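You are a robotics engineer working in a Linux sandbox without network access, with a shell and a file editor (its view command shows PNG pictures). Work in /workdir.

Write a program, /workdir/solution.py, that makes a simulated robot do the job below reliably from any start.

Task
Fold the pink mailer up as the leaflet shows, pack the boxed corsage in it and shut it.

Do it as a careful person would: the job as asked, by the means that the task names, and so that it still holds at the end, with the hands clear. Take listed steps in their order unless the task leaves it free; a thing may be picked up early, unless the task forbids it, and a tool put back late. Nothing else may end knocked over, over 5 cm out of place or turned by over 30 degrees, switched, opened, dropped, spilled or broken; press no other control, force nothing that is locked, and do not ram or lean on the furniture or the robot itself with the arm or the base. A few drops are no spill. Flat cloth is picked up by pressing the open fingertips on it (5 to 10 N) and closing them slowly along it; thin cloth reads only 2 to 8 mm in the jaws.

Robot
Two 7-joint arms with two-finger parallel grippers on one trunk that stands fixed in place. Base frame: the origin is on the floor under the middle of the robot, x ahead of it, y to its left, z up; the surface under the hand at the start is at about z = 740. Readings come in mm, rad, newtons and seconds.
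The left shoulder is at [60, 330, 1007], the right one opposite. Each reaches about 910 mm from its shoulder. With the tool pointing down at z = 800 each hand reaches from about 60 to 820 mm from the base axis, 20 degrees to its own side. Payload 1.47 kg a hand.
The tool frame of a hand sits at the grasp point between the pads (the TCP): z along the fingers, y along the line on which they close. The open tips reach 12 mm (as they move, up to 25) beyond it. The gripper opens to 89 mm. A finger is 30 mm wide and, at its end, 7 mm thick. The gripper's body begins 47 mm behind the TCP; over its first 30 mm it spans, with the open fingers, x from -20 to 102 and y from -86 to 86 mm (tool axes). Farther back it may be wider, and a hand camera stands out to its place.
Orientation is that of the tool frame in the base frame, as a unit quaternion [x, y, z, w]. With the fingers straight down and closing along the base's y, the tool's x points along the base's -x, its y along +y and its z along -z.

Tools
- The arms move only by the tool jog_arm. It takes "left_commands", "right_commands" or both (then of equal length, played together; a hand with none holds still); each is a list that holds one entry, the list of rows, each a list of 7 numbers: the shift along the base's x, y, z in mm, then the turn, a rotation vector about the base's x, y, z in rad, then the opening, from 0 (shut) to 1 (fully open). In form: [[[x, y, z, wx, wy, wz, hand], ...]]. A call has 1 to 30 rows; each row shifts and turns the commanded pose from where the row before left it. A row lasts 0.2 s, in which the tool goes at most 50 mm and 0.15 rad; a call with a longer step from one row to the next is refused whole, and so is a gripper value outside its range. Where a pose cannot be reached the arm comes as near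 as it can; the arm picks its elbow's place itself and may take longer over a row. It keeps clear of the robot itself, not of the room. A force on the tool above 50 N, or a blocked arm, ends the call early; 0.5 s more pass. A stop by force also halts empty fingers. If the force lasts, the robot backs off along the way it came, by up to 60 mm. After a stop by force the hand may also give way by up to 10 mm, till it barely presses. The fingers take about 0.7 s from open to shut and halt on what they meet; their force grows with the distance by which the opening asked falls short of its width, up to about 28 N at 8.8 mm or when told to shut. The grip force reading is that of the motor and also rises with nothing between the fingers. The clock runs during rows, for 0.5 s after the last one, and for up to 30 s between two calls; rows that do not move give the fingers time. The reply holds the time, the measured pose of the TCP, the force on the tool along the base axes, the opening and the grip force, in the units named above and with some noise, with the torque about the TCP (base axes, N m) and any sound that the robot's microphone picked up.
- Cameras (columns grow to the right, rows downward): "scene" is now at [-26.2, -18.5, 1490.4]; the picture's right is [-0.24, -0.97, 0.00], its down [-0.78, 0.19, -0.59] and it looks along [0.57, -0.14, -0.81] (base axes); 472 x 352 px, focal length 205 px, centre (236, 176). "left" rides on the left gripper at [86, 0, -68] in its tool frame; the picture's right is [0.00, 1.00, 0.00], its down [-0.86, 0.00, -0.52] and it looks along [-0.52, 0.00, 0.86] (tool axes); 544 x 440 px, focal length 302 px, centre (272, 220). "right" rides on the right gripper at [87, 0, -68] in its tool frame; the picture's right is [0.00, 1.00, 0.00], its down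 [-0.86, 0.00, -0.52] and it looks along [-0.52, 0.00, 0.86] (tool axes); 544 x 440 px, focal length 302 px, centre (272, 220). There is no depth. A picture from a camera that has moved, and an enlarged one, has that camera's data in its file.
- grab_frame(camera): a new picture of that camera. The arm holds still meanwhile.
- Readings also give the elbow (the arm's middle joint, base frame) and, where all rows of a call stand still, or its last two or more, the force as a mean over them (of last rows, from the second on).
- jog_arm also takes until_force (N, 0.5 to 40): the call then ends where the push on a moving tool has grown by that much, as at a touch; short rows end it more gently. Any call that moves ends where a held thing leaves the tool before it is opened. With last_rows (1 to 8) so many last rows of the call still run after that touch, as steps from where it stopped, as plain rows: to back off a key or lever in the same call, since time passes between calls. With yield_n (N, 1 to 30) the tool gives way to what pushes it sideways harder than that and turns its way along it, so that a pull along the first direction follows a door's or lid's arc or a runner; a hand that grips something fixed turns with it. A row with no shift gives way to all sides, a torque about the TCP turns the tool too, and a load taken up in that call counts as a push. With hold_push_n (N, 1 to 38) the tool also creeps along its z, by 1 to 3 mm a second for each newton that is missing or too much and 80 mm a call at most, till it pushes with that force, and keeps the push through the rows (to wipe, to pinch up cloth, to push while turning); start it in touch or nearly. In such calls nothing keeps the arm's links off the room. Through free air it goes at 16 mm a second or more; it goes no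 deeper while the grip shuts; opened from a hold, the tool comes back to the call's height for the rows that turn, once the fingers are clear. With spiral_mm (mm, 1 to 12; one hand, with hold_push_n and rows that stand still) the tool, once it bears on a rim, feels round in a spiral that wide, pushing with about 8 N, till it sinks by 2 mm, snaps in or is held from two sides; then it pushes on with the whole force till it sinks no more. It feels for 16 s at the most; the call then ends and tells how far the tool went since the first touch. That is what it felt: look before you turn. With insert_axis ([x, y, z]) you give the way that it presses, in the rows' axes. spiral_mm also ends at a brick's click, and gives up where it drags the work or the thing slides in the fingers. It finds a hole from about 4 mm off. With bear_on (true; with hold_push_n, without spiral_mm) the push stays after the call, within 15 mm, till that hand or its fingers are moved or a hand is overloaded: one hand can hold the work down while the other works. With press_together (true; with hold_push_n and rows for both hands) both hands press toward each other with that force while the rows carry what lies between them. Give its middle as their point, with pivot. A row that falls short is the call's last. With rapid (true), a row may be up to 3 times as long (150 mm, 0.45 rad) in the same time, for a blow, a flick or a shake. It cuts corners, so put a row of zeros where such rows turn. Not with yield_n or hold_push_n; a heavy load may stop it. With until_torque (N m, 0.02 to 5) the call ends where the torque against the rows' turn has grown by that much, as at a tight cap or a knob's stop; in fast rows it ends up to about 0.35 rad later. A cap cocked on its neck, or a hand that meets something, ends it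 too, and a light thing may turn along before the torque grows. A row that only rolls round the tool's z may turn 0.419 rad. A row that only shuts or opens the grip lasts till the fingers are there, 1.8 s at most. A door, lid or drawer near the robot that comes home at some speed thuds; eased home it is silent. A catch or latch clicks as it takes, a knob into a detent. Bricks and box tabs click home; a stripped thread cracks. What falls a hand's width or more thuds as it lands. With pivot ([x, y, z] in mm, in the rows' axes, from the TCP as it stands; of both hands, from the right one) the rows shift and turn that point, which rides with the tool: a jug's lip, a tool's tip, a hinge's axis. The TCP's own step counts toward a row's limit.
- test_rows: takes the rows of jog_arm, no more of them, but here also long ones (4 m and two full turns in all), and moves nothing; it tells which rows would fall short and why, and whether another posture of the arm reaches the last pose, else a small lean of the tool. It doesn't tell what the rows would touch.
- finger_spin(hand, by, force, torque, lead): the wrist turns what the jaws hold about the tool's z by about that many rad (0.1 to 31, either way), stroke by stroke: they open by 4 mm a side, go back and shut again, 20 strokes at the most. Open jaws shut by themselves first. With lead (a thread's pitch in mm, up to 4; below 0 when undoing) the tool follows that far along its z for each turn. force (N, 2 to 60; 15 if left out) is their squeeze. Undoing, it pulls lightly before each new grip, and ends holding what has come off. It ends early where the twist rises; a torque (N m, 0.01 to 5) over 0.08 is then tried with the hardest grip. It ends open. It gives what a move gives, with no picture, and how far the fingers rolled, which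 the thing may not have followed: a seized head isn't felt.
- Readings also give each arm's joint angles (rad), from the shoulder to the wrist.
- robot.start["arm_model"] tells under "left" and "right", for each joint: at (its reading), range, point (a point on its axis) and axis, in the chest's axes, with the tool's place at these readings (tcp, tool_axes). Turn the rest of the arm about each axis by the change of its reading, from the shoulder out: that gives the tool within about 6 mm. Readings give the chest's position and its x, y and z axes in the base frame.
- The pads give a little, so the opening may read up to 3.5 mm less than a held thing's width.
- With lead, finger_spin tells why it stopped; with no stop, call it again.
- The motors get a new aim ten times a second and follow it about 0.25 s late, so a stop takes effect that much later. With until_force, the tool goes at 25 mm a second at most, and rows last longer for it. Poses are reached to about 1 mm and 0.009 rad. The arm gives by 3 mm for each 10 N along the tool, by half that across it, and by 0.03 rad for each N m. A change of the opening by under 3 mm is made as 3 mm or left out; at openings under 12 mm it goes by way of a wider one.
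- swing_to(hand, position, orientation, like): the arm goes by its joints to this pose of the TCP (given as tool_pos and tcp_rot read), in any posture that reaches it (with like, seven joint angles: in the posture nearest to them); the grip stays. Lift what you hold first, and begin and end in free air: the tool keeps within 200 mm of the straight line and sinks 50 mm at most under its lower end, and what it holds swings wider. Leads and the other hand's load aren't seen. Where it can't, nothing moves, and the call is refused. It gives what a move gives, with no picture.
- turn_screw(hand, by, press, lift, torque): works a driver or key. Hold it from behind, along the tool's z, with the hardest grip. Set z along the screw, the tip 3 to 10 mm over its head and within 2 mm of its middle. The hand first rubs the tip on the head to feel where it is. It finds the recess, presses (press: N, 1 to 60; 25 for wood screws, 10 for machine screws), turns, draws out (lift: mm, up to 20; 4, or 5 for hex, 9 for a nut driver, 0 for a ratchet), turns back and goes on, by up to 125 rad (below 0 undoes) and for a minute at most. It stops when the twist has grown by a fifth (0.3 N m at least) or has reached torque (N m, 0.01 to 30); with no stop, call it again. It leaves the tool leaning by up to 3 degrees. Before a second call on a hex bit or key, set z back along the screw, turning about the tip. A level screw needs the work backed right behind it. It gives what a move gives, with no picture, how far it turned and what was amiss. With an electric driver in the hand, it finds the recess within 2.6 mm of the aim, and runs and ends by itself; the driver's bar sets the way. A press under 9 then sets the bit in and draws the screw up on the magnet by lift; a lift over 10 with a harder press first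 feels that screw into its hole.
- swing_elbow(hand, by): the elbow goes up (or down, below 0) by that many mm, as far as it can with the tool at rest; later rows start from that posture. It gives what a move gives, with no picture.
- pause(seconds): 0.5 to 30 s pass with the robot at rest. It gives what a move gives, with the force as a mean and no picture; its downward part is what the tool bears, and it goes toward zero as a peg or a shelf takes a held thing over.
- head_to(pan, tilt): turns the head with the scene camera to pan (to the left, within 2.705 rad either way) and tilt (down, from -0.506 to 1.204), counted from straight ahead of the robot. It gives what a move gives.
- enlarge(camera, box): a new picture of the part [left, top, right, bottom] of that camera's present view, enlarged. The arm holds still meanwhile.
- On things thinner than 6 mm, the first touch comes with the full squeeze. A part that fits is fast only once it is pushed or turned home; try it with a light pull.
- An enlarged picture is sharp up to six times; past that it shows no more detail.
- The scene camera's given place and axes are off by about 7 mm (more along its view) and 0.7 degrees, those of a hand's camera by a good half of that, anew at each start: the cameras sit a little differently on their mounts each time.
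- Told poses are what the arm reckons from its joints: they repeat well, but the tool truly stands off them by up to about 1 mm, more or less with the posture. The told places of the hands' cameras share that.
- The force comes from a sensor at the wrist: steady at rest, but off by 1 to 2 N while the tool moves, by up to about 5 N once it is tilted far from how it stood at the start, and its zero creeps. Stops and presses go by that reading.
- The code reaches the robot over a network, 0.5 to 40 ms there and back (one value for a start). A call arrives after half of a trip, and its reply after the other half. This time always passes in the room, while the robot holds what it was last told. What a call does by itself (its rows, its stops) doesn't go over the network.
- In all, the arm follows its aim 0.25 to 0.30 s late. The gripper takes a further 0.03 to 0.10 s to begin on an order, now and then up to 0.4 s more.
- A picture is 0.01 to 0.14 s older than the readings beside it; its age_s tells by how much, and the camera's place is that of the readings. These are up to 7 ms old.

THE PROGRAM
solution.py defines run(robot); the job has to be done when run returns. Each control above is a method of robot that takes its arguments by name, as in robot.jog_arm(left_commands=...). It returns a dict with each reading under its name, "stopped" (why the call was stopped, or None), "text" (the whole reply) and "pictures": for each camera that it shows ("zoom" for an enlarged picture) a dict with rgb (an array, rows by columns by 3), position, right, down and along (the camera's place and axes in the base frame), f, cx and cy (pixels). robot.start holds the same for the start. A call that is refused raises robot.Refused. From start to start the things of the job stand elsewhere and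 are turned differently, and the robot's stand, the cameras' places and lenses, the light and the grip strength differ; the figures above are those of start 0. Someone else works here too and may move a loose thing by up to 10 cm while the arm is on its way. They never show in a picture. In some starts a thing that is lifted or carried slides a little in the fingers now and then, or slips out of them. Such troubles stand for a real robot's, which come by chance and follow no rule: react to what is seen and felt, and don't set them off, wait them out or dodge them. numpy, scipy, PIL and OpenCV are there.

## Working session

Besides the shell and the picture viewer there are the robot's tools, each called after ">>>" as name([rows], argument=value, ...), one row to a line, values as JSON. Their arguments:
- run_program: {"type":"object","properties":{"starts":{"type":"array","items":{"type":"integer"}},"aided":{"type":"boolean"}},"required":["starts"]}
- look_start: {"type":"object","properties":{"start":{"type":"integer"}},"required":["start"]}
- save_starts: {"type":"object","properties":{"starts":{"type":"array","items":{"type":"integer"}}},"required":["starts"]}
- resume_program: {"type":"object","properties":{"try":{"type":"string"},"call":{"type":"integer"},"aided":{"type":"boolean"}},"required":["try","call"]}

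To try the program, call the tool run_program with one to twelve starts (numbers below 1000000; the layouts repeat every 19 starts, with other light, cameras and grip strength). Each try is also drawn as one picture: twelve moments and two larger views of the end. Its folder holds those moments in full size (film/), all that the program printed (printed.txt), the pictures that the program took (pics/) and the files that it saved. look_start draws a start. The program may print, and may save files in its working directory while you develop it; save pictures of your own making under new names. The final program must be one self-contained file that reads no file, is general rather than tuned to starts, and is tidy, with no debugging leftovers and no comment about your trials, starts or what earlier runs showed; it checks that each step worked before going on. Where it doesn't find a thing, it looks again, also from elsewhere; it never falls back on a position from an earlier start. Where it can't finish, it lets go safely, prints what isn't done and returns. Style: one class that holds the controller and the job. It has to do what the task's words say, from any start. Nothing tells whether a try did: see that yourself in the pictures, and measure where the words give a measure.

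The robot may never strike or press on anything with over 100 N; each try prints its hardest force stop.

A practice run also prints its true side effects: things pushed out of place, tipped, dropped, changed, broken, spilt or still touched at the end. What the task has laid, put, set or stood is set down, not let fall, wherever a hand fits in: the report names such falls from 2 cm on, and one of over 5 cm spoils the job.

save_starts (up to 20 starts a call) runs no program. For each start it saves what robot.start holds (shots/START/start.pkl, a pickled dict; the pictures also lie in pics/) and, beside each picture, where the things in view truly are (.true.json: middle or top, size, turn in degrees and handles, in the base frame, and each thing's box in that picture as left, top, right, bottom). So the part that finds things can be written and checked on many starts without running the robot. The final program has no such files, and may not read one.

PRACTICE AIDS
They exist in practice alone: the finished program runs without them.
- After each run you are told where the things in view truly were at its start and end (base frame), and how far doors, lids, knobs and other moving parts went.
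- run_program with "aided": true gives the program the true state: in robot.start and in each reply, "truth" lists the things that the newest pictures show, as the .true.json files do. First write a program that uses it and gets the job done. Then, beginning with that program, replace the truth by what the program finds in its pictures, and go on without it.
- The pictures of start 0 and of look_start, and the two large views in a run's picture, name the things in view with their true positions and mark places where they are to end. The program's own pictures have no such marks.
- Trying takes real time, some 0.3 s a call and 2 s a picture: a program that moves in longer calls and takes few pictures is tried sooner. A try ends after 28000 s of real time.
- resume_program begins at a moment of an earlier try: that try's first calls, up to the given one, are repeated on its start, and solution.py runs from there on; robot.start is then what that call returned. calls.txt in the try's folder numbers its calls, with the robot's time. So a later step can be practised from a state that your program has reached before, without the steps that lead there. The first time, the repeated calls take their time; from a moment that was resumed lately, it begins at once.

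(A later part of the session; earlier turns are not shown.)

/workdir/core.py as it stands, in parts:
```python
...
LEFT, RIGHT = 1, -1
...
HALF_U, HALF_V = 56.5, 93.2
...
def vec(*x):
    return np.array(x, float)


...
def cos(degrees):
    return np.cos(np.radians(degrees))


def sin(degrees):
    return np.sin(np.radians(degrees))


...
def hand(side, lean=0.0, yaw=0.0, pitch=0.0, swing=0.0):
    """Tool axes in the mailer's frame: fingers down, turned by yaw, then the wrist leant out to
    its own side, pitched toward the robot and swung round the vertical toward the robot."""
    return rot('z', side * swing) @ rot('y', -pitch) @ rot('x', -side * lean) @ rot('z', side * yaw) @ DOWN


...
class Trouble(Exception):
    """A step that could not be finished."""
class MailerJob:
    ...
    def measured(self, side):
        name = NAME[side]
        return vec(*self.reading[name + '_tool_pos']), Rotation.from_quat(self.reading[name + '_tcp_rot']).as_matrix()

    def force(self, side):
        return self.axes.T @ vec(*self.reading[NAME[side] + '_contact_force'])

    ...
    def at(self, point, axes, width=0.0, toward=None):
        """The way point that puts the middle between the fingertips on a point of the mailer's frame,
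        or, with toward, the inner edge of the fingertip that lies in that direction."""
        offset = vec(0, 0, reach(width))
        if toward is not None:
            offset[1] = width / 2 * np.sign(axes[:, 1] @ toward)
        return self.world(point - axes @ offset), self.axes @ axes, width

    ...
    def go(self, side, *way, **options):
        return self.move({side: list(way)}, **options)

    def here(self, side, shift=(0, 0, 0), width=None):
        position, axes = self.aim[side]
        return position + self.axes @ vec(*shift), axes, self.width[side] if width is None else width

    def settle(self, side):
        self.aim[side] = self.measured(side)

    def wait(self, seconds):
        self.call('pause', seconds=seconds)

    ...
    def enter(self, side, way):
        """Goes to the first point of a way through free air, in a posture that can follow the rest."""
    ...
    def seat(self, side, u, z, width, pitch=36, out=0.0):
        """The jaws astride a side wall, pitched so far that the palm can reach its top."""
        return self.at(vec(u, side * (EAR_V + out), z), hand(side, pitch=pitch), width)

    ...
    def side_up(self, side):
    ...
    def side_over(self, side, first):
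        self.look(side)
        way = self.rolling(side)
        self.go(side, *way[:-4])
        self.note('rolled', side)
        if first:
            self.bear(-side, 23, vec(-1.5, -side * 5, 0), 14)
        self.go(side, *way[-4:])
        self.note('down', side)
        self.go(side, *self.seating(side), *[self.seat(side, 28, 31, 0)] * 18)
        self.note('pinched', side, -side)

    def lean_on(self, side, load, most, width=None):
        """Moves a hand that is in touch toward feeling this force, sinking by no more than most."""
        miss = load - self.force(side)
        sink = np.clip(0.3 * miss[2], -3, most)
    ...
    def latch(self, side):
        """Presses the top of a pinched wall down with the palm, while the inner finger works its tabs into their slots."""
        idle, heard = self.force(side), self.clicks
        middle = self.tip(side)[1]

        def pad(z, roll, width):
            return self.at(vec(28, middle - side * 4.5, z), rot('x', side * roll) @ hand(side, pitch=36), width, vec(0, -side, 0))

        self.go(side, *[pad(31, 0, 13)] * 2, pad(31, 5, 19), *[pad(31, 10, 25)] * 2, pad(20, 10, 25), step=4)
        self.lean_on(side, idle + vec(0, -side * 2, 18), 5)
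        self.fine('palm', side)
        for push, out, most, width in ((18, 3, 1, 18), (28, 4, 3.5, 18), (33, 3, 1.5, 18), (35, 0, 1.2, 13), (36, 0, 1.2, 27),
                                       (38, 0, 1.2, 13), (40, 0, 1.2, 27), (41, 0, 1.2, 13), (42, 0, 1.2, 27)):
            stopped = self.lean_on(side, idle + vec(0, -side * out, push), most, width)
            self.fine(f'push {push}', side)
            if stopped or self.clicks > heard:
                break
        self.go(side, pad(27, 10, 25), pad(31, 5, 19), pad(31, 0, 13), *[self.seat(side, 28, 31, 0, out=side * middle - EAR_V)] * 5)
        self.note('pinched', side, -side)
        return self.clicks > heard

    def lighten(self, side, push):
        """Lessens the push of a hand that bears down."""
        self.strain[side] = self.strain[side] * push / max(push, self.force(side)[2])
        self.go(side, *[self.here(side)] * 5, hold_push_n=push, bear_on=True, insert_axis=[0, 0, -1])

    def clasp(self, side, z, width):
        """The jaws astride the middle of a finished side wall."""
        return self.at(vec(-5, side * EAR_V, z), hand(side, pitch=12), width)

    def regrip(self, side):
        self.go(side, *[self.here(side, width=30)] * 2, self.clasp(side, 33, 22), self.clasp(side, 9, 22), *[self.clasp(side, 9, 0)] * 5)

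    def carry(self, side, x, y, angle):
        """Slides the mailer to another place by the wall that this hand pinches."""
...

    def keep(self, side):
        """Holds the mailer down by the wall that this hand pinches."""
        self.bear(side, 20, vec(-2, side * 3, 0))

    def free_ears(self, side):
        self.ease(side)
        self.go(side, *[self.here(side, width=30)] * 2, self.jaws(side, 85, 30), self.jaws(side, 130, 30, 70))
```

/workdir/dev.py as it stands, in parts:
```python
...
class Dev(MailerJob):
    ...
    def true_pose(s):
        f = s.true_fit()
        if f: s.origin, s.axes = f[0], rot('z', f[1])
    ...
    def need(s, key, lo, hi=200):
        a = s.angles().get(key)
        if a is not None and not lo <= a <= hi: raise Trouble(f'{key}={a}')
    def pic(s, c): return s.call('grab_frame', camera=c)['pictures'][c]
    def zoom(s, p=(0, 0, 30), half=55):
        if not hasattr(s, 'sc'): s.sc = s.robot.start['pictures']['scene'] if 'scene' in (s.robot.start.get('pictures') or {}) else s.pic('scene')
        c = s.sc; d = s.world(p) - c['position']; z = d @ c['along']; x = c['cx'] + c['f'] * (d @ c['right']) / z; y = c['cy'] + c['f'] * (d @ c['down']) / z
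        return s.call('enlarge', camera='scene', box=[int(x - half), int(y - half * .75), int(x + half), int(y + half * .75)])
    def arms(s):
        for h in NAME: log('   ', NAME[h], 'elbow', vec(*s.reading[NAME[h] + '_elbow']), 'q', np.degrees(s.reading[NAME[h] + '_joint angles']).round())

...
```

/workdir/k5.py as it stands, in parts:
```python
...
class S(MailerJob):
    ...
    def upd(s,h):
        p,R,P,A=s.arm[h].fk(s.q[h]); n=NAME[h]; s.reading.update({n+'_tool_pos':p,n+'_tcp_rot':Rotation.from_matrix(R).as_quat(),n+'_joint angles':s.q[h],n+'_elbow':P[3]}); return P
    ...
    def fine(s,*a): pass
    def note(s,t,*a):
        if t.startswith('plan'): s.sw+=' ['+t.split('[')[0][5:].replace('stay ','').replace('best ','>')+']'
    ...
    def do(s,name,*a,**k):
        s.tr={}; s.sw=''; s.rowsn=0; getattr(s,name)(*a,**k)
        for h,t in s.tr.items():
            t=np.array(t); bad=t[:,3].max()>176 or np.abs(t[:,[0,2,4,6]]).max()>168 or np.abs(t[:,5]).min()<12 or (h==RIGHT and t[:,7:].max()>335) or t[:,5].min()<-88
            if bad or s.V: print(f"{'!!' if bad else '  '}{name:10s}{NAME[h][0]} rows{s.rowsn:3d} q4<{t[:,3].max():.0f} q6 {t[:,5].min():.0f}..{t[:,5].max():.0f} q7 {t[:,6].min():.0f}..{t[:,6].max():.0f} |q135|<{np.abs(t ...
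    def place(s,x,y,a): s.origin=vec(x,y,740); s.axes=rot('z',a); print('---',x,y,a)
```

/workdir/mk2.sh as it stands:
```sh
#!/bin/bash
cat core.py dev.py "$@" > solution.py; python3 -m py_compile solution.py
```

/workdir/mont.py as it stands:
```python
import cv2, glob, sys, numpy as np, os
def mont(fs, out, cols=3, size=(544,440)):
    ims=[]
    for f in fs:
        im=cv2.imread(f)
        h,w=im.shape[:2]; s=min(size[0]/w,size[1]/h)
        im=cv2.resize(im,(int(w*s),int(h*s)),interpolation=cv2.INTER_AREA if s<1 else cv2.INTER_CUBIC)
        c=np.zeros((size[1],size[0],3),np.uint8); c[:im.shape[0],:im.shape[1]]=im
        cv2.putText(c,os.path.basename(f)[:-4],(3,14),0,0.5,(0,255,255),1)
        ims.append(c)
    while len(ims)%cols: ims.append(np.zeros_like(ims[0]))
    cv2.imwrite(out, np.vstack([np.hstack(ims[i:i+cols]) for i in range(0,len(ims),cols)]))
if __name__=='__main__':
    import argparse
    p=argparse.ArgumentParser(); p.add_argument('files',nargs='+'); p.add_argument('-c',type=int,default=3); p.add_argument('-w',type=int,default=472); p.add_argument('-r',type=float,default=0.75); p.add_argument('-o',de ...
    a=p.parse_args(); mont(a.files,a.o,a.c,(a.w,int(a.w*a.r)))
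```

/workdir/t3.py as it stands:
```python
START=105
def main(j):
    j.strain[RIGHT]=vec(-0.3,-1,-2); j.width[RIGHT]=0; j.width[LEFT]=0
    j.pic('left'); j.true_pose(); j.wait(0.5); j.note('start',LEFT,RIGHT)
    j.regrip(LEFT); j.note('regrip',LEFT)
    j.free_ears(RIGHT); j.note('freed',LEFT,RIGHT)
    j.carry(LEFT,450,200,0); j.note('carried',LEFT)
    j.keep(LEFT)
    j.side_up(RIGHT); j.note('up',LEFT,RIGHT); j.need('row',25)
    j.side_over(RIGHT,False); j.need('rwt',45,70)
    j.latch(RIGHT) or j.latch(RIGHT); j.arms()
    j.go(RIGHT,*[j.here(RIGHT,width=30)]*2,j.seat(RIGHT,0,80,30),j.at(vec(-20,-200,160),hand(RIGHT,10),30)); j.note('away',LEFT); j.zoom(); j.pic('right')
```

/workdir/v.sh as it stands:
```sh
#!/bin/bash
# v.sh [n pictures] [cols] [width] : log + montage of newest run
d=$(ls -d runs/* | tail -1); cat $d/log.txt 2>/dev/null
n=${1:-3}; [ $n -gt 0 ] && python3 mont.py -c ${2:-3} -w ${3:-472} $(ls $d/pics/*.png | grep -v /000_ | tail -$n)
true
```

>>> resume_program(try="runs/066_start3", call=105, aided=true)

```text
start 3: the program ran to its end; ended at 254 s after 19 calls; force stops 1, the hardest at 52 N; side effects: mailer left side is still touched; mailer left inner is still touched; mailer right inner is still touched; picture: runs/069_start3/film.png
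truly, at the start (base frame, mm): pink mailer middle [344.0, 89.0, 741.0], turned -97.0 degrees; boxed corsage middle [502.0, -124.0, 757.0], turned 157.0 degrees; pink mailer inside top [348.0, 88.0, 743.0], turned -97.0 degrees; pink mailer right back ear middle [413.0, -36.0, 741.0], turned to 0.0 degrees (shut 90.0, open 0.0); pink mailer right lid wing middle [501.0, -35.0, 741.0], turned to 0.0 degrees (shut 90.0, open 0.0); pink mailer right inner wall middle [320.0, -98.0, 741.0], turned to 0.0 degrees (shut 90.0, open 0.0); pink mailer right wall top middle [324.0, -66.0, 741.0], turned to 0.0 degrees (shut 90.0, open 0.0); pink mailer right outer wall middle [328.0, -33.0, 741.0], turned to -0.0 degrees (shut 90.0, open 0.0); pink mailer left inner wall middle [367.0, 275.0, 741.0], turned to 0.0 degrees (shut 90.0, open 0.0); pink mailer left wall top middle [363.0, 243.0, 741.0], turned to 0.0 degrees (shut 90.0, open 0.0); pink mailer left outer wall middle [359.0, 211.0, 741.0], turned to -0.0 degrees (shut 90.0, open 0.0); pink mailer left back ear middle [442.0, 192.0, 741.0], turned to 0.0 degrees (shut 90.0, open 0.0); pink mailer left front ear middle [274.0, 213.0, 741.0], turned to -0.0 degrees (shut 90.0, open 0.0); pink mailer lid middle [513.0, 67.0, 741.0], turned to -0.0 degrees (shut 90.0, open 0.0); pink mailer back wall middle [429.0, 78.0, 741.0], turned to -0.0 degrees (shut 90.0, open 0.0); pink mailer left lid wing middle [527.0, 170.0, 741.0], turned to 0.0 degrees (shut 90.0, open 0.0)
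truly, at the end (base frame, mm): pink mailer middle [454.0, 222.0, 742.0], turned -87.0 degrees; boxed corsage middle [502.0, -124.0, 757.0], turned 157.0 degrees; pink mailer inside top [458.0, 222.0, 744.0], turned -87.0 degrees; pink mailer left outer wall middle [449.0, 315.0, 771.0], turned to 89.6 degrees (shut 90.0, open 0.0); pink mailer left inner wall middle [449.0, 309.0, 772.0], turned to 94.0 degrees (shut 90.0, open 0.0); pink mailer left front ear middle [418.0, 310.0, 769.0], turned to 89.5 degrees (shut 90.0, open 0.0); pink mailer left wall top middle [449.0, 312.0, 801.0], turned to 86.5 degrees (shut 90.0, open 0.0); pink mailer right inner wall middle [462.0, 95.0, 824.0], turned to 46.7 degrees (shut 90.0, open 0.0); pink mailer left back ear middle [481.0, 314.0, 770.0], turned to 89.5 degrees (shut 90.0, open 0.0); pink mailer right wall top middle [462.0, 90.0, 793.0], turned to 3.4 degrees (shut 90.0, open 0.0); pink mailer right lid wing middle [521.0, 123.0, 858.0], turned to 9.8 degrees (shut 90.0, open 0.0); pink mailer right outer wall middle [461.0, 110.0, 767.0], turned to 51.7 degrees (shut 90.0, open 0.0); pink mailer right front ear middle [429.0, 130.0, 771.0], turned to 88.9 degrees (shut 90.0, open 0.0); pink mailer front wall middle [398.0, 218.0, 772.0], turned to 90.9 degrees (shut 90.0, open 0.0); pink mailer right back ear middle [492.0, 133.0, 772.0], turned to 88.4 degrees (shut 90.0, open 0.0); pink mailer back wall middle [512.0, 225.0, 772.0], turned to 88.2 degrees (shut 90.0, open 0.0)
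truly, parts that move: pink mailer right back ear turns from 90 (shut) to 0 (open) degrees: 0 at the start, 0 to 88.9 on the way, 88.4 at the end; pink mailer right lid wing turns from 90 (shut) to 0 (open) degrees: 0 at the start, 0 to 9.8 on the way, 9.8 at the end; pink mailer right inner wall turns from 90 (shut) to 0 (open) degrees: 0 at the start, 0 to 80 on the way, 46.7 at the end; pink mailer right wall top turns from 90 (shut) to 0 (open) degrees: 0 at the start, 0 to 12.1 on the way, 3.4 at the end; pink mailer right outer wall turns from 90 (shut) to 0 (open) degrees: -0 at the start, -0.6 to 69.6 on the way, 51.7 at the end; pink mailer left inner wall turns from 90 (shut) to 0 (open) degrees: 0 at the start, 0 to 94.4 on the way, 94 at the end; pink mailer left wall top turns from 90 (shut) to 0 (open) degrees: 0 at the start, 0 to 88.1 on the way, 86.5 at the end; pink mailer left outer wall turns from 90 (shut) to 0 (open) degrees: -0 at the start, -0 to 90.4 on the way, 89.6 at the end
```

```bash
cd /workdir && ./v.sh 2 2 600
```

```text
[107 222s] start l[31.2 89.7 30.4] F[ 0.1 -1.9  1.1] w9 r[  0.7 -91.1   5.2] F[-0.6  0.7  6.6] w3 bw=91 fw=91 lbe=90 lfe=90 liw=92 llw=-2 low=90 lwt=88 rbe=89 rfe=89 | d[0. 0.] 0.0 
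[108 226s] regrip l[-4.6 89.1  8.7] F[ 0.8 -2.9  0.7] w9 bw=91 fw=91 lbe=90 lfe=90 liw=94 llw=-2 low=90 lwt=86 rbe=89 rfe=89 | d[0.2 0. ] 0.2 
[110 230s] freed l[-4.8 90.   8.8] F[ 0.4 -0.2  0.4] w9 r[   0.8 -159.1  131.7] F[0.4 0.4 0.3] w30 bw=91 fw=91 lbe=90 lfe=90 lid=5 liw=94 llw=-2 low=90 lwt=86 rbe=86 rfe=87 | d[-0.5  0.7] 0.5 
[111 232s] carried l[-4.3 90.7  8.6] F[-0.4 -0.2  2.4] w9 bw=91 fw=91 lbe=90 lfe=90 lid=5 liw=94 llw=-2 low=90 lwt=86 rbe=86 rfe=87 | d[-0.3  1.5] 0.5 
[112 234s] pressed l[-3.8 90.8  8.6] F[-2.9 -4.3 20.1] w9 bw=91 fw=91 lbe=90 lfe=90 lid=5 liw=94 low=90 lwt=86 rbe=86 rfe=87 | d[0.4 1.5] 0.4 
[113 236s] plan right stay 1.32 best 0.44 [  -6.   14.   50.  119.  -11.   50. -130.] bw=91 fw=91 lbe=90 lfe=90 lid=5 liw=94 low=90 lwt=86 rbe=86 rfe=87 | d[0.4 1.5] 0.4 
[119 244s] flicked 0.8 r[ -23.  -142.9   60.3] F[-0.1 -4.   6.7] w65 fw=91 lbe=90 lfe=90 liw=94 low=90 lwt=86 rbe=86 rfe=87 riw=64 rwt=8 | d[0.2 1.9] -0.0 
[120 246s] released bw=91 fw=91 lbe=90 lfe=90 liw=94 low=90 lwt=86 rfe=87 riw=29 | d[0.2 1.9] 0.0 
[121 249s] side up r[ -9.7 -41.3  89.4] F[ 0.5 -0.8  1.3] w45 fw=91 lbe=90 lfe=90 lid=5 liw=94 low=90 lwt=86 rbe=88 rfe=88 riw=80 row=70 rwt=12 | d[-0.3  1.5] 0.3 
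[122 252s] side free bw=90 fw=91 lbe=90 lfe=90 lid=5 liw=94 low=90 lwt=86 riw=38 row=32 | d[-0.2  1.4] 0.2 
[122 252s] up l[-3.9 90.7  8.4] F[-1.1  2.6 18.2] w9 r[  -7.8 -208.5  126.8] F[ 0.3 -0.4  0. ] w0 bw=90 fw=91 lbe=90 lfe=90 lid=5 liw=94 low=90 lwt=86 riw=38 row=32 | d[-0.2  1.4] 0.2 
STOP 124 stopped in row 9 (right hand): the force on the tool passed its limit at 52 N (the readings are from after the stop); th
    left elbow [ 130.  317. 1296.] q [  27.    4.  -22.  158.    4.    6. -176.]
    right elbow [ 200. -275. 1264.] q [   9.   22.   39.  119.  -29.   31. -112.]
TROUBLE stop
[124 254s] end l[ -3.9 107.3   7.1] F[0.3 0.3 1.1] w9 r[   1.6 -119.6   92. ] F[-1.3  1.   0. ] w0 bw=88 fw=91 lbe=90 lfe=90 liw=94 low=90 lwt=86 rbe=88 rfe=89 riw=47 rlw=10 row=52 rwt=4 | d[ 4.4 18.2] 2.7 
```

View /workdir/pics/z.png

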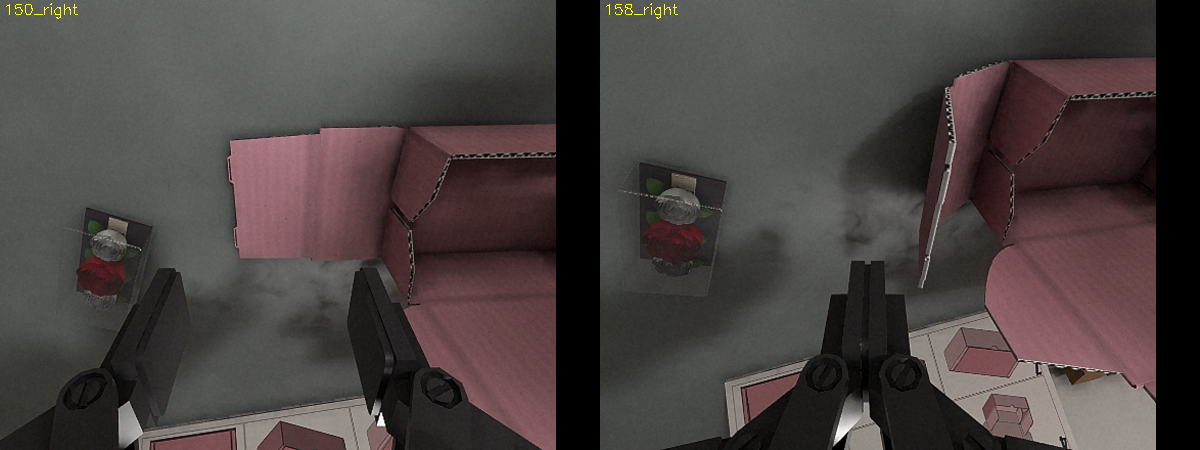

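```bash
cd /workdir && python3 - <<'E'
s=open('core.py').read()
a=s.index("    def keep(self, side):")
s=s[:a]+'''    def lid_back(self, side):
        """Bends the lid back, out of the way of the second side wall."""
        def tip(angle, gap=0.0):
            point = vec(HALF_U + 85 * sin(angle) - (8 + gap) * cos(angle), side * 40, 60.5 + 85 * cos(angle) + (8 + gap) * sin(angle))
            return self.at(point, hand(side, 8, pitch=36 - angle / 4))

        way = [tip(-5, 25)] + [tip(angle) for angle in (-5, 8, 22, 36, 48, 48, 48)]
        self.enter(side, [self.at(vec(-10, side * 150, 175), hand(side, 8, pitch=20)), *way])
        self.go(side, *way, tip(25), tip(0, 20), self.at(vec(-10, side * 150, 160), hand(side, 8, pitch=15)))
        self.note('lid back', side)

'''+s[a:]
open('core.py','w').write(s)
E
sed -i 's/    j.keep(LEFT)$/    j.keep(LEFT); j.lid_back(RIGHT)/' t3.py; ./mk2.sh t3.py; python3 - <<'E'
from k5 import *
S.V=True
j=S(); j.place(450,200,0)
j.q[RIGHT]=np.radians([-10,-24,56,145,19,46,-146]); j.upd(RIGHT); j.settle(RIGHT)
j.do('lid_back',RIGHT); j.do('side_up',RIGHT); j.do('side_over',RIGHT,False); j.do('latch',RIGHT)
E
```

```text
--- 450 200 0
  lid_back  r rows 20 q4<141 q6 18..42 q7 -143..-118 |q135|<148 elbow 131..275 wrist<84 
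  side_up   r rows 49 q4<136 q6 14..50 q7 -143..-105 |q135|<54 elbow 239..301 wrist<122  [right 1.77 >0.44 ] swing(dq80 e312)
  side_over r rows 43 q4<136 q6 19..43 q7 -133..-67 |q135|<74 elbow 187..306 wrist<113 
  latch     r rows 46 q4<112 q6 36..48 q7 -77..-67 |q135|<74 elbow 176..194 wrist<-38 
```

>>> resume_program(try="runs/066_start3", call=105, aided=true)

```text
start 3: the program ran to its end; ended at 283 s after 34 calls; force stops 0; side effects: mailer is still touched; mailer left side is still touched; mailer left inner is still touched; picture: runs/070_start3/film.png
truly, at the start (base frame, mm): pink mailer middle [344.0, 89.0, 741.0], turned -97.0 degrees; boxed corsage middle [502.0, -124.0, 757.0], turned 157.0 degrees; pink mailer inside top [348.0, 88.0, 743.0], turned -97.0 degrees; pink mailer right back ear middle [413.0, -36.0, 741.0], turned to 0.0 degrees (shut 90.0, open 0.0); pink mailer right lid wing middle [501.0, -35.0, 741.0], turned to 0.0 degrees (shut 90.0, open 0.0); pink mailer right inner wall middle [320.0, -98.0, 741.0], turned to 0.0 degrees (shut 90.0, open 0.0); pink mailer right wall top middle [324.0, -66.0, 741.0], turned to 0.0 degrees (shut 90.0, open 0.0); pink mailer right outer wall middle [328.0, -33.0, 741.0], turned to -0.0 degrees (shut 90.0, open 0.0); pink mailer left inner wall middle [367.0, 275.0, 741.0], turned to 0.0 degrees (shut 90.0, open 0.0); pink mailer left wall top middle [363.0, 243.0, 741.0], turned to 0.0 degrees (shut 90.0, open 0.0); pink mailer left outer wall middle [359.0, 211.0, 741.0], turned to -0.0 degrees (shut 90.0, open 0.0); pink mailer left back ear middle [442.0, 192.0, 741.0], turned to 0.0 degrees (shut 90.0, open 0.0); pink mailer left front ear middle [274.0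, 213.0, 741.0], turned to -0.0 degrees (shut 90.0, open 0.0); pink mailer lid middle [513.0, 67.0, 741.0], turned to -0.0 degrees (shut 90.0, open 0.0); pink mailer back wall middle [429.0, 78.0, 741.0], turned to -0.0 degrees (shut 90.0, open 0.0); pink mailer left lid wing middle [527.0, 170.0, 741.0], turned to 0.0 degrees (shut 90.0, open 0.0)
truly, at the end (base frame, mm): pink mailer middle [452.0, 199.0, 742.0], turned -90.0 degrees; boxed corsage middle [502.0, -124.0, 757.0], turned 157.0 degrees; pink mailer inside top [456.0, 199.0, 743.0], turned -90.0 degrees; pink mailer left outer wall middle [452.0, 293.0, 771.0], turned to 89.7 degrees (shut 90.0, open 0.0); pink mailer left inner wall middle [452.0, 286.0, 772.0], turned to 94.1 degrees (shut 90.0, open 0.0); pink mailer left front ear middle [420.0, 289.0, 769.0], turned to 89.5 degrees (shut 90.0, open 0.0); pink mailer left wall top middle [452.0, 290.0, 801.0], turned to 86.4 degrees (shut 90.0, open 0.0); pink mailer left back ear middle [484.0, 290.0, 770.0], turned to 89.5 degrees (shut 90.0, open 0.0); pink mailer front wall middle [396.0, 199.0, 771.0], turned to 90.8 degrees (shut 90.0, open 0.0); pink mailer back wall middle [509.0, 200.0, 771.0], turned to 88.9 degrees (shut 90.0, open 0.0); pink mailer left lid wing middle [524.0, 304.0, 854.0], turned to -1.4 degrees (shut 90.0, open 0.0); pink mailer lid middle [524.0, 200.0, 854.0], turned to -13.7 degrees (shut 90.0, open 0.0); pink mailer right lid wing middle [525.0, 96.0, 855.0], turned to 1.1 degrees (shut 90.0, open 0.0); pink mailer right wall top middle [453.0, 109.0, 802.0], turned to 75.3 degrees (shut 90.0, open 0.0); pink mailer right inner wall middle [453.0, 113.0, 773.0], turned to 103.8 degrees (shut 90.0, open 0.0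); pink mailer right front ear middle [422.0, 109.0, 770.0], turned to 89.5 degrees (shut 90.0, open 0.0)
truly, parts that move: pink mailer right back ear turns from 90 (shut) to 0 (open) degrees: 0 at the start, 0 to 90.1 on the way, 89.5 at the end; pink mailer right lid wing turns from 90 (shut) to 0 (open) degrees: 0 at the start, 0 to 1.2 on the way, 1.1 at the end; pink mailer right inner wall turns from 90 (shut) to 0 (open) degrees: 0 at the start, 0 to 133.8 on the way, 103.8 at the end; pink mailer right wall top turns from 90 (shut) to 0 (open) degrees: 0 at the start, -0.3 to 79.5 on the way, 75.3 at the end; pink mailer right outer wall turns from 90 (shut) to 0 (open) degrees: -0 at the start, -0.1 to 90.5 on the way, 89.9 at the end; pink mailer left inner wall turns from 90 (shut) to 0 (open) degrees: 0 at the start, 0 to 94.3 on the way, 94.1 at the end; pink mailer left wall top turns from 90 (shut) to 0 (open) degrees: 0 at the start, 0 to 88.1 on the way, 86.4 at the end; pink mailer left outer wall turns from 90 (shut) to 0 (open) degrees: -0 at the start, -0 to 90.4 on the way, 89.7 at the end
```

```bash
cd /workdir && ./v.sh 2 2 600 | tail -n +5
```

```text
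[112 234s] pressed l[-2.8 90.1  8.3] F[-1.5 -5.2 19.7] w9 bw=91 fw=91 lbe=90 lfe=90 lid=5 liw=94 low=90 lwt=86 rbe=86 rfe=86 | d[1.6 1. ] 0.2 TILT1 
[115 242s] lid back r[ -10.2 -148.1  163.3] F[ 0.6 -0.1  0. ] w0 bw=87 fw=91 lbe=90 lfe=90 lid=-14 liw=94 low=90 lwt=86 rbe=86 rfe=86 | d[1.8 0.8] 0.6 
[115 242s] plan right stay 2.13 best 0.44 [  -6.   14.   50.  119.  -11.   50. -130.] bw=87 fw=91 lbe=90 lfe=90 lid=-14 liw=94 low=90 lwt=86 rbe=86 rfe=86 | d[1.8 0.8] 0.6 
[121 252s] flicked 0.7 r[ -22.5 -144.4   59.9] F[-0.3 -4.   6. ] w65 bw=87 fw=91 lbe=90 lfe=90 liw=94 low=90 lwt=86 rbe=86 rfe=86 riw=62 rwt=10 | d[0.3 1.7] -0.3 
[122 253s] released bw=87 fw=91 lbe=90 lfe=90 liw=94 low=90 lwt=86 rbe=86 rfe=86 riw=28 | d[0.3 1.7] -0.3 
[123 256s] side up r[-11.3 -40.6  89.6] F[ 0.8 -0.6  1.8] w45 fw=91 lbe=90 lfe=90 lid=-14 liw=94 low=90 lwt=86 rbe=88 rfe=89 riw=71 row=77 rwt=13 | d[0.4 1.6] -0.4 
[124 258s] side free bw=87 fw=91 lbe=90 lfe=90 lid=-14 liw=94 low=90 lwt=86 riw=33 row=36 | d[0.3 1.5] -0.3 
[124 258s] up l[-3.4 90.6  7.6] F[-1.8  3.  22.7] w9 r[  -8.  -208.9  126.8] F[ 0.2 -0.   0. ] w0 bw=87 fw=91 lbe=90 lfe=90 lid=-14 liw=94 low=90 lwt=86 riw=33 row=36 | d[0.3 1.5] -0.3 
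[126 262s] rolled r[ -6.7 -84.1  69. ] F[-0.7  0.   2.2] w34 bw=87 fw=91 lbe=90 lfe=90 liw=94 low=90 lwt=86 rbe=90 rfe=90 riw=78 row=88 rwt=12 | d[0. 0.] 0.0 
[127 263s] down r[ -7.6 -78.8  30.1] F[0.6 0.1 1.1] w34 bw=87 fw=91 lbe=90 lfe=90 liw=94 low=90 lwt=86 rbe=90 rfe=90 riw=134 row=89 rwt=9 | d[0. 0.] 0.0 
[128 269s] pinched r[ 27.4 -90.4  30.2] F[-2.  -0.6  0. ] w9 l[-3.6 88.9  7.2] F[ 1.6  2.  18.3] w9 bw=88 fw=91 lbe=90 lfe=90 liw=94 low=90 lwt=86 rbe=90 rfe=90 riw=122 row=90 rwt=58 | d[ 2.  -0.2] 1.0 
[130 272] palm [ 28.3 -96.1  23.9] F [0.4 3.9 8.1] T [0.05, 0.39, -0.09] w 25.5 g 0.7 90.5 54.4 176.3 other [ 2.7 -0.  17.5] 
[131 274] push 18 [ 28.5 -95.2  23.4] F [-1.1  2.6  9.6] T [0.21, 0.53, 0.09] w 18.5 g 2.6 90.5 59.9 179.5 other [ 1.2  0.5 18.8] 
[132 275] push 28 [ 28.5 -95.2  22.9] F [ 0.6  6.  13.1] T [0.11, 0.76, -0.05] w 18.5 g 1.7 90.3 63.6 179.8 other [ 2.4  0.2 16.8] 
[133 276] push 33 [ 28.1 -95.5  21.3] F [ 0.1  5.1 12.6] T [0.11, 0.55, -0.09] w 18.5 g 1.7 89.8 76.6 180.2 other [ 2.3  0.7 19.8] 
[134 277] push 35 [ 28.3 -94.   20.7] F [-0.2  4.7 14.4] T [0.35, 0.62, 0.01] w 16.1 g 5.4 90.4 79.5 180.3 other [ 2.   1.  20.1] heard: click, click
[135 280s] pinched r[ 28.5 -93.   28.8] F[-1.7 -1.9  0.1] w9 l[-4.3 86.5  6.5] F[ 0.4 -2.5 20.5] w9 bw=89 fw=91 lbe=90 lfe=90 liw=94 low=90 lwt=86 rbe=90 rfe=90 riw=104 row=90 rwt=77 | d[ 0.2 -2.8] 0.2 TILT1 
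    left elbow [ 132.9  312.1 1294.9] q [  29.    5.  -21.  158.    3.    5. -175.]
    right elbow [ 203.  -191.1 1228.1] q [ 41.  32.  14. 111. -72.  36. -69.]
[136 282s] away l[-4.4 86.5  6.5] F[ 0.9 -1.2 17.6] w9 bw=89 fw=91 lbe=90 lfe=90 lid=-14 liw=94 low=90 lwt=86 rfe=90 riw=104 rwt=75 | d[-0.2 -2.7] -0.0 
```

View /workdir/pics/z.png

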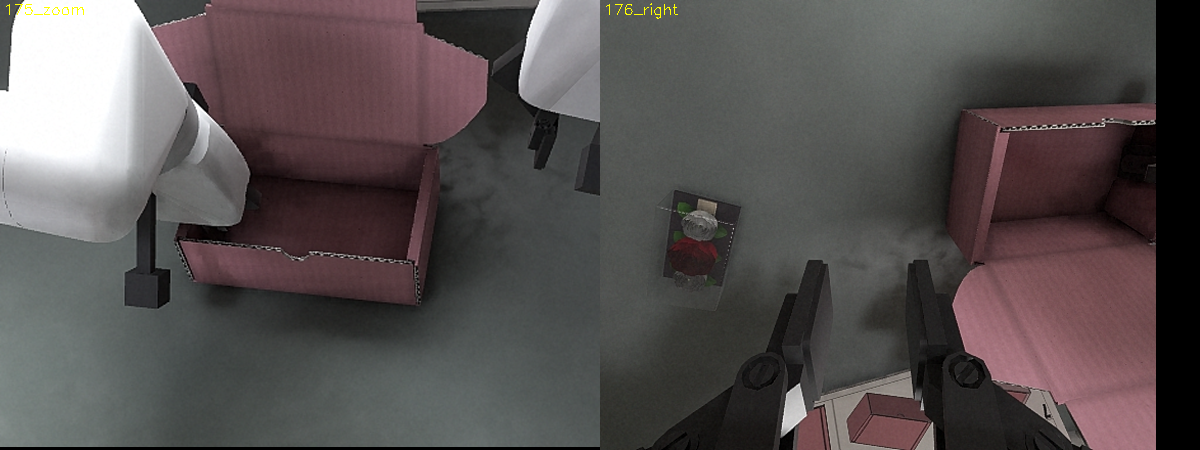

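```bash
cd /workdir && python3 - <<'E'
s=open('core.py').read()
a=s.index("    def lighten(self, side, push):"); b=s.index("    def clasp(self")
s=s[:a]+'''    def slacken(self, side):
        """Lets the pinched ears rise a little, so that the front and back wall do not bind the inner wall between them."""
        position, axes = self.measured(side)
        self.aim[side] = position + self.axes @ self.strain.pop(side), axes
        self.go(side, *[(point, axes, 0.0) for point in
                        ((position + self.aim[side][0]) / 2, position, position + vec(0, 0, 1), position + vec(0, 0, 1.5))])
        self.strain[side] = vec(0, 0, 0)

'''+s[b:]
s=s.replace('''            if stopped or self.clicks > heard:
                break
''','''            if stopped or self.clicks > heard:
                break
        for _ in range(3 * (self.clicks > heard)):
            if self.lean_on(side, idle + vec(0, -side * 2, 30), 2, 18) or self.force(side)[2] > idle[2] + 24:
                break
            self.fine('home', side)
''')
s=s.replace('''        self.note('pinched', side, -side)

    def lean_on''','''        self.note('pinched', side, -side)
        if first:
            self.slacken(-side)

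    def lean_on''')
open('core.py','w').write(s)
E
cat > t3.py <<'E'
START=92
def main(j):
    j.strain[RIGHT]=vec(-1.5,-5,-8.7); j.width[RIGHT]=0; j.width[LEFT]=0
    j.pic('left'); j.true_pose(); j.wait(1); j.note('start',LEFT,RIGHT)
    j.slacken(RIGHT); j.note('slack',LEFT,RIGHT)
    if not (j.latch(LEFT) or j.latch(LEFT)): raise Trouble('no latch')
    j.regrip(LEFT); j.note('regrip',LEFT)
    j.free_ears(RIGHT); j.note('freed',LEFT,RIGHT)
    j.carry(LEFT,450,200,0); j.note('carried',LEFT)
    j.keep(LEFT); j.lid_back(RIGHT)
    j.side_up(RIGHT); j.note('up',LEFT,RIGHT); j.need('row',25)
    j.side_over(RIGHT,False); j.need('rwt',45,70)
    j.latch(RIGHT) or j.latch(RIGHT); j.arms()
    j.go(RIGHT,*[j.here(RIGHT,width=30)]*2,j.seat(RIGHT,0,80,30),j.at(vec(-20,-200,160),hand(RIGHT,10),30)); j.note('away',LEFT); j.zoom(); j.pic('right')
E
./mk2.sh t3.py
```

```text
(no output)
```

>>> resume_program(try="runs/049_start3", call=92, aided=true)

```text
start 3: the program ran to its end; ended at 279 s after 44 calls; force stops 0; side effects: mailer left side is still touched; mailer left inner is still touched; picture: runs/071_start3/film.png
truly, at the start (base frame, mm): pink mailer middle [344.0, 89.0, 741.0], turned -97.0 degrees; boxed corsage middle [502.0, -124.0, 757.0], turned 157.0 degrees; pink mailer inside top [348.0, 88.0, 743.0], turned -97.0 degrees; pink mailer right back ear middle [413.0, -36.0, 741.0], turned to 0.0 degrees (shut 90.0, open 0.0); pink mailer right lid wing middle [501.0, -35.0, 741.0], turned to 0.0 degrees (shut 90.0, open 0.0); pink mailer right inner wall middle [320.0, -98.0, 741.0], turned to 0.0 degrees (shut 90.0, open 0.0); pink mailer right wall top middle [324.0, -66.0, 741.0], turned to 0.0 degrees (shut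 90.0, open 0.0); pink mailer right outer wall middle [328.0, -33.0, 741.0], turned to -0.0 degrees (shut 90.0, open 0.0); pink mailer left inner wall middle [367.0, 275.0, 741.0], turned to 0.0 degrees (shut 90.0, open 0.0); pink mailer left wall top middle [363.0, 243.0, 741.0], turned to 0.0 degrees (shut 90.0, open 0.0); pink mailer left outer wall middle [359.0, 211.0, 741.0], turned to -0.0 degrees (shut 90.0, open 0.0); pink mailer left back ear middle [442.0, 192.0, 741.0], turned to 0.0 degrees (shut 90.0, open 0.0); pink mailer left front ear middle [274.0, 213.0, 741.0], turned to -0.0 degrees (shut 90.0, open 0.0); pink mailer lid middle [513.0, 67.0, 741.0], turned to -0.0 degrees (shut 90.0, open 0.0); pink mailer back wall middle [429.0, 78.0, 741.0], turned to -0.0 degrees (shut 90.0, open 0.0); pink mailer left lid wing middle [527.0, 170.0, 741.0], turned to 0.0 degrees (shut 90.0, open 0.0)
truly, at the end (base frame, mm): pink mailer middle [451.0, 201.0, 742.0], turned -89.0 degrees; boxed corsage middle [502.0, -124.0, 757.0], turned 157.0 degrees; pink mailer inside top [455.0, 201.0, 744.0], turned -89.0 degrees; pink mailer left outer wall middle [450.0, 294.0, 771.0], turned to 90.0 degrees (shut 90.0, open 0.0); pink mailer left inner wall middle [450.0, 288.0, 772.0], turned to 92.1 degrees (shut 90.0, open 0.0); pink mailer left front ear middle [419.0, 291.0, 769.0], turned to 89.6 degrees (shut 90.0, open 0.0); pink mailer left wall top middle [450.0, 291.0, 801.0], turned to 88.5 degrees (shut 90.0, open 0.0); pink mailer left back ear middle [482.0, 292.0, 770.0], turned to 89.6 degrees (shut 90.0, open 0.0); pink mailer front wall middle [395.0, 200.0, 771.0], turned to 90.8 degrees (shut 90.0, open 0.0); pink mailer back wall middle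 [508.0, 202.0, 772.0], turned to 89.2 degrees (shut 90.0, open 0.0); pink mailer left lid wing middle [523.0, 306.0, 854.0], turned to -1.4 degrees (shut 90.0, open 0.0); pink mailer lid middle [524.0, 203.0, 854.0], turned to -14.9 degrees (shut 90.0, open 0.0); pink mailer right lid wing middle [525.0, 99.0, 856.0], turned to 1.1 degrees (shut 90.0, open 0.0); pink mailer right wall top middle [452.0, 111.0, 802.0], turned to 88.0 degrees (shut 90.0, open 0.0); pink mailer right front ear middle [421.0, 111.0, 771.0], turned to 89.5 degrees (shut 90.0, open 0.0); pink mailer right outer wall middle [452.0, 108.0, 773.0], turned to 89.5 degrees (shut 90.0, open 0.0)
truly, parts that move: pink mailer right back ear turns from 90 (shut) to 0 (open) degrees: 0 at the start, 0 to 90.4 on the way, 89.5 at the end; pink mailer right lid wing turns from 90 (shut) to 0 (open) degrees: 0 at the start, 0 to 1.2 on the way, 1.1 at the end; pink mailer right inner wall turns from 90 (shut) to 0 (open) degrees: 0 at the start, 0 to 132.6 on the way, 91.3 at the end; pink mailer right wall top turns from 90 (shut) to 0 (open) degrees: 0 at the start, 0 to 92.2 on the way, 88 at the end; pink mailer right outer wall turns from 90 (shut) to 0 (open) degrees: -0 at the start, -0.6 to 90.5 on the way, 89.5 at the end; pink mailer left inner wall turns from 90 (shut) to 0 (open) degrees: 0 at the start, 0 to 126.1 on the way, 92.1 at the end; pink mailer left wall top turns from 90 (shut) to 0 (open) degrees: 0 at the start, 0 to 94.8 on the way, 88.5 at the end; pink mailer left outer wall turns from 90 (shut) to 0 (open) degrees: -0 at the start, -0 to 90.6 on the way, 90 at the end
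```

```bash
cd /workdir && ./v.sh 0 | cut -c1-200
```

```text
[94 205s] start l[26.2 89.  30.7] F[-1.6 -0.4  1. ] w9 r[  0.3 -90.1   4.9] F[-1.5 -0.6 24.5] w3 bw=91 fw=92 lfe=90 lid=5 liw=123 llw=-2 low=90 lwt=55 rbe=90 rfe=90 | d[0. 0.] 0.0 
[95 207s] slack l[26.1 88.8 30.7] F[-1.2 -0.2  1.7] w9 r[ -0.  -90.4   5.4] F[ 2.3 -0.2  1.6] w3 bw=91 fw=92 lfe=90 lid=5 liw=122 llw=-2 low=90 lwt=58 rbe=90 rfe=90 | d[-0.4 -0.4] -0.2 
[97 210] palm [28.8 95.7 22.2] F [-1.4 -3.7 14.3] T [0.04, 0.69, 0.13] w 25.2 g 0.8 90.0 65.6 177.7 other [1.  3.3 1.1] 
[98 211] push 18 [29.1 94.9 21.6] F [-1.4 -4.7 16.8] T [-0.12, 0.8, 0.02] w 18.9 g 2.6 90.0 68.5 180.0 other [1.7 3.5 0.5] 
[99 212] push 28 [28.8 94.9 20.1] F [-0.6 -7.4 20.4] T [-0.03, 0.94, 0.18] w 18.9 g 2.4 89.6 84.2 180.4 other [1.7 3.7 1.2] heard: click, click
[100 214] home [28.9 94.5 18.7] F [-1.  -6.  24.6] T [0.04, 1.18, 0.17] w 18.5 g 1.1 89.6 94.8 180.4 other [1.3 3.5 1.3] 
[102 218s] pinched l[28.7 89.6 30.5] F[1.1 1.2 1.1] w9 r[ -0.8 -90.4   5.2] F[-0.1 -1.4  0.8] w3 bw=91 fw=91 lfe=90 lid=5 liw=91 llw=-2 low=90 lwt=90 rbe=90 rfe=90 | d[-1.6  0.3] 0.4 
[103 222s] regrip l[-5.2 90.2  8.7] F[ 0.7 -1.6  0.6] w9 bw=91 fw=91 lfe=90 lid=5 liw=92 llw=-2 low=90 lwt=88 rbe=89 rfe=89 | d[-1.6  0.7] 0.5 
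[105 226s] freed l[-5.2 90.5  8.9] F[ 0.5 -0.5  0.4] w9 r[  -0.1 -159.1  132. ] F[ 0.6 -0.3  0.3] w30 bw=91 fw=91 lfe=90 lid=5 liw=92 llw=-2 low=90 lwt=88 rbe=90 rfe=90 | d[-2.1  1.3] 0.1 
[106 228s] carried l[-5.4 89.9  8.8] F[ 0.2 -0.1  0.5] w9 bw=91 fw=91 lfe=90 lid=5 liw=92 low=90 lwt=88 rbe=90 rfe=90 | d[-2.4  0.6] 0.4 
[107 230s] pressed l[-3.8 90.2  9. ] F[-2.6 -4.8 18.7] w9 bw=91 fw=91 lfe=90 lid=5 liw=92 low=90 lwt=88 rbe=90 rfe=90 | d[-1.2  0.6] 0.6 TILT1 
[110 237s] lid back r[ -10.3 -149.3  160.1] F[ 0.3 -0.2  0. ] w0 bw=87 fw=91 lfe=90 lid=-15 liw=92 low=90 lwt=88 rbe=90 rfe=90 | d[-0.6  0.8] 0.4 
[110 237s] plan right stay 1.61 best 0.44 [  -6.   14.   50.  119.  -11.   50. -130.] bw=87 fw=91 lfe=90 lid=-15 liw=92 low=90 lwt=88 rbe=90 rfe=90 | d[-0.6  0.8] 0.4 
[116 246s] flicked 0.7 r[ -22.9 -144.    59.9] F[-0.1 -3.9  6.4] w65 bw=87 fw=91 lfe=90 liw=92 low=90 lwt=88 rbe=90 rfe=90 riw=63 rwt=9 | d[0.4 1.8] 0.2 
[117 247s] released bw=87 fw=91 lfe=90 liw=92 low=90 lwt=88 rbe=90 rfe=90 riw=28 | d[0.4 1.8] 0.2 
[118 251s] side up r[ -8.2 -41.3  89.8] F[ 0.3 -0.7  1.4] w45 bw=87 fw=91 lfe=90 lid=-15 liw=92 low=90 lwt=88 rbe=90 rfe=90 riw=71 row=77 rwt=13 | d[0.8 1.6] 0.2 
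[119 253s] side free bw=87 fw=91 lfe=90 lid=-15 liw=92 low=90 lwt=88 rfe=90 riw=33 row=36 rwt=2 | d[0.8 1.6] 0.2 
[119 253s] up l[-1.8 90.6  8.4] F[-0.9  1.8 19.2] w9 r[  -8.1 -209.1  126.6] F[ 0.3 -0.4 -0.4] w0 bw=87 fw=91 lfe=90 lid=-15 liw=92 low=90 lwt=88 rfe=90 riw=33 row=36 rwt=2 | d[0.8 1.6] 0.2 
[121 257s] rolled r[ -7.2 -83.7  69.4] F[0.9 0.1 2.7] w34 bw=87 fw=91 lbe=90 lfe=90 liw=92 low=90 lwt=88 rbe=90 rfe=90 riw=76 row=88 rwt=13 | d[-0.  -0.2] 0.0 
[122 258s] down r[ -7.9 -78.7  30.7] F[-0.  -0.8  1.8] w34 bw=87 fw=91 lbe=90 lfe=90 liw=92 low=90 lwt=88 rbe=90 rfe=90 riw=133 row=89 rwt=10 | d[-0.  -0.2] 0.0 
[123 264s] pinched r[ 27.1 -90.3  30.5] F[-2.  -1.6  0. ] w9 l[-1.7 88.6  8.4] F[ 1.2  1.6 18.1] w9 bw=88 fw=91 lbe=90 lfe=90 liw=92 low=90 lwt=88 rbe=90 rfe=90 riw=122 row=90 rwt=58 | d[ 2.4 -0.4] 1.
[125 267] palm [ 28.1 -95.5  24.3] F [0.6 4.  7.9] T [0.03, 0.39, -0.09] w 25.2 g 0.7 90.5 53.1 175.6 other [-0.2 -0.6 18.2] 
[126 268] push 18 [ 28.  -95.   23.5] F [1.  3.9 8.3] T [0.07, 0.49, -0.06] w 18.9 g 1.1 90.5 58.4 179.0 other [ 0.8 -0.5 19. ] 
[127 269] push 28 [ 27.8 -94.8  22.7] F [ 0.1  3.7 12.6] T [0.0, 0.64, -0.14] w 18.5 g 0.5 90.3 62.5 179.6 other [ 0.4 -0.4 20. ] 
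[128 271] push 33 [ 27.6 -95.   20.4] F [-1.2  2.9 13.5] T [0.01, 0.69, -0.11] w 18.5 g 0.1 89.7 80.5 180.1 other [ 2.3 -0.2 18. ] heard: click, click
[129 272] home [ 27.5 -95.1  20.3] F [-0.2  4.  15. ] T [-0.01, 0.74, -0.18] w 18.5 g 0.1 89.7 80.5 180.1 other [ 1.7 -0.1 19.6] 
[130 273] home [ 27.4 -95.   20.1] F [-1.4  2.3 18.5] T [0.01, 0.93, -0.1] w 18.5 g 0.1 89.6 80.8 180.3 other [ 2.1 -0.2 16.6] 
[131 274] home [ 27.7 -94.3  18.8] F [-1.8  1.5 20.1] T [0.01, 1.0, -0.08] w 18.5 g 0.0 89.6 92.2 180.4 other [ 1.5 -0.3 18.6] 
[132 276s] pinched r[ 28.4 -91.8  29.8] F[-1.6 -2.8  0.3] w9 l[-1.3 87.4  7.3] F[-0.6 -0.7 19.9] w9 bw=89 fw=91 lbe=90 lfe=90 liw=92 low=90 lwt=88 rbe=90 rfe=90 riw=91 row=90 rwt=89 | d[ 1.2 -1.4] 0.4
    left elbow [ 131.9  312.9 1295.1] q [  28.    5.  -21.  157.    2.    5. -174.]
    right elbow [ 199.9 -190.  1229. ] q [ 41.  32.  13. 111. -73.  35. -68.]
[133 279s] away l[-1.3 87.4  7.3] F[ 2.8 -0.4 17.6] w9 bw=89 fw=91 lbe=90 lfe=90 lid=-15 liw=92 low=90 lwt=88 rfe=90 riw=91 rwt=88 | d[ 1.2 -1.5] 0.3 
```

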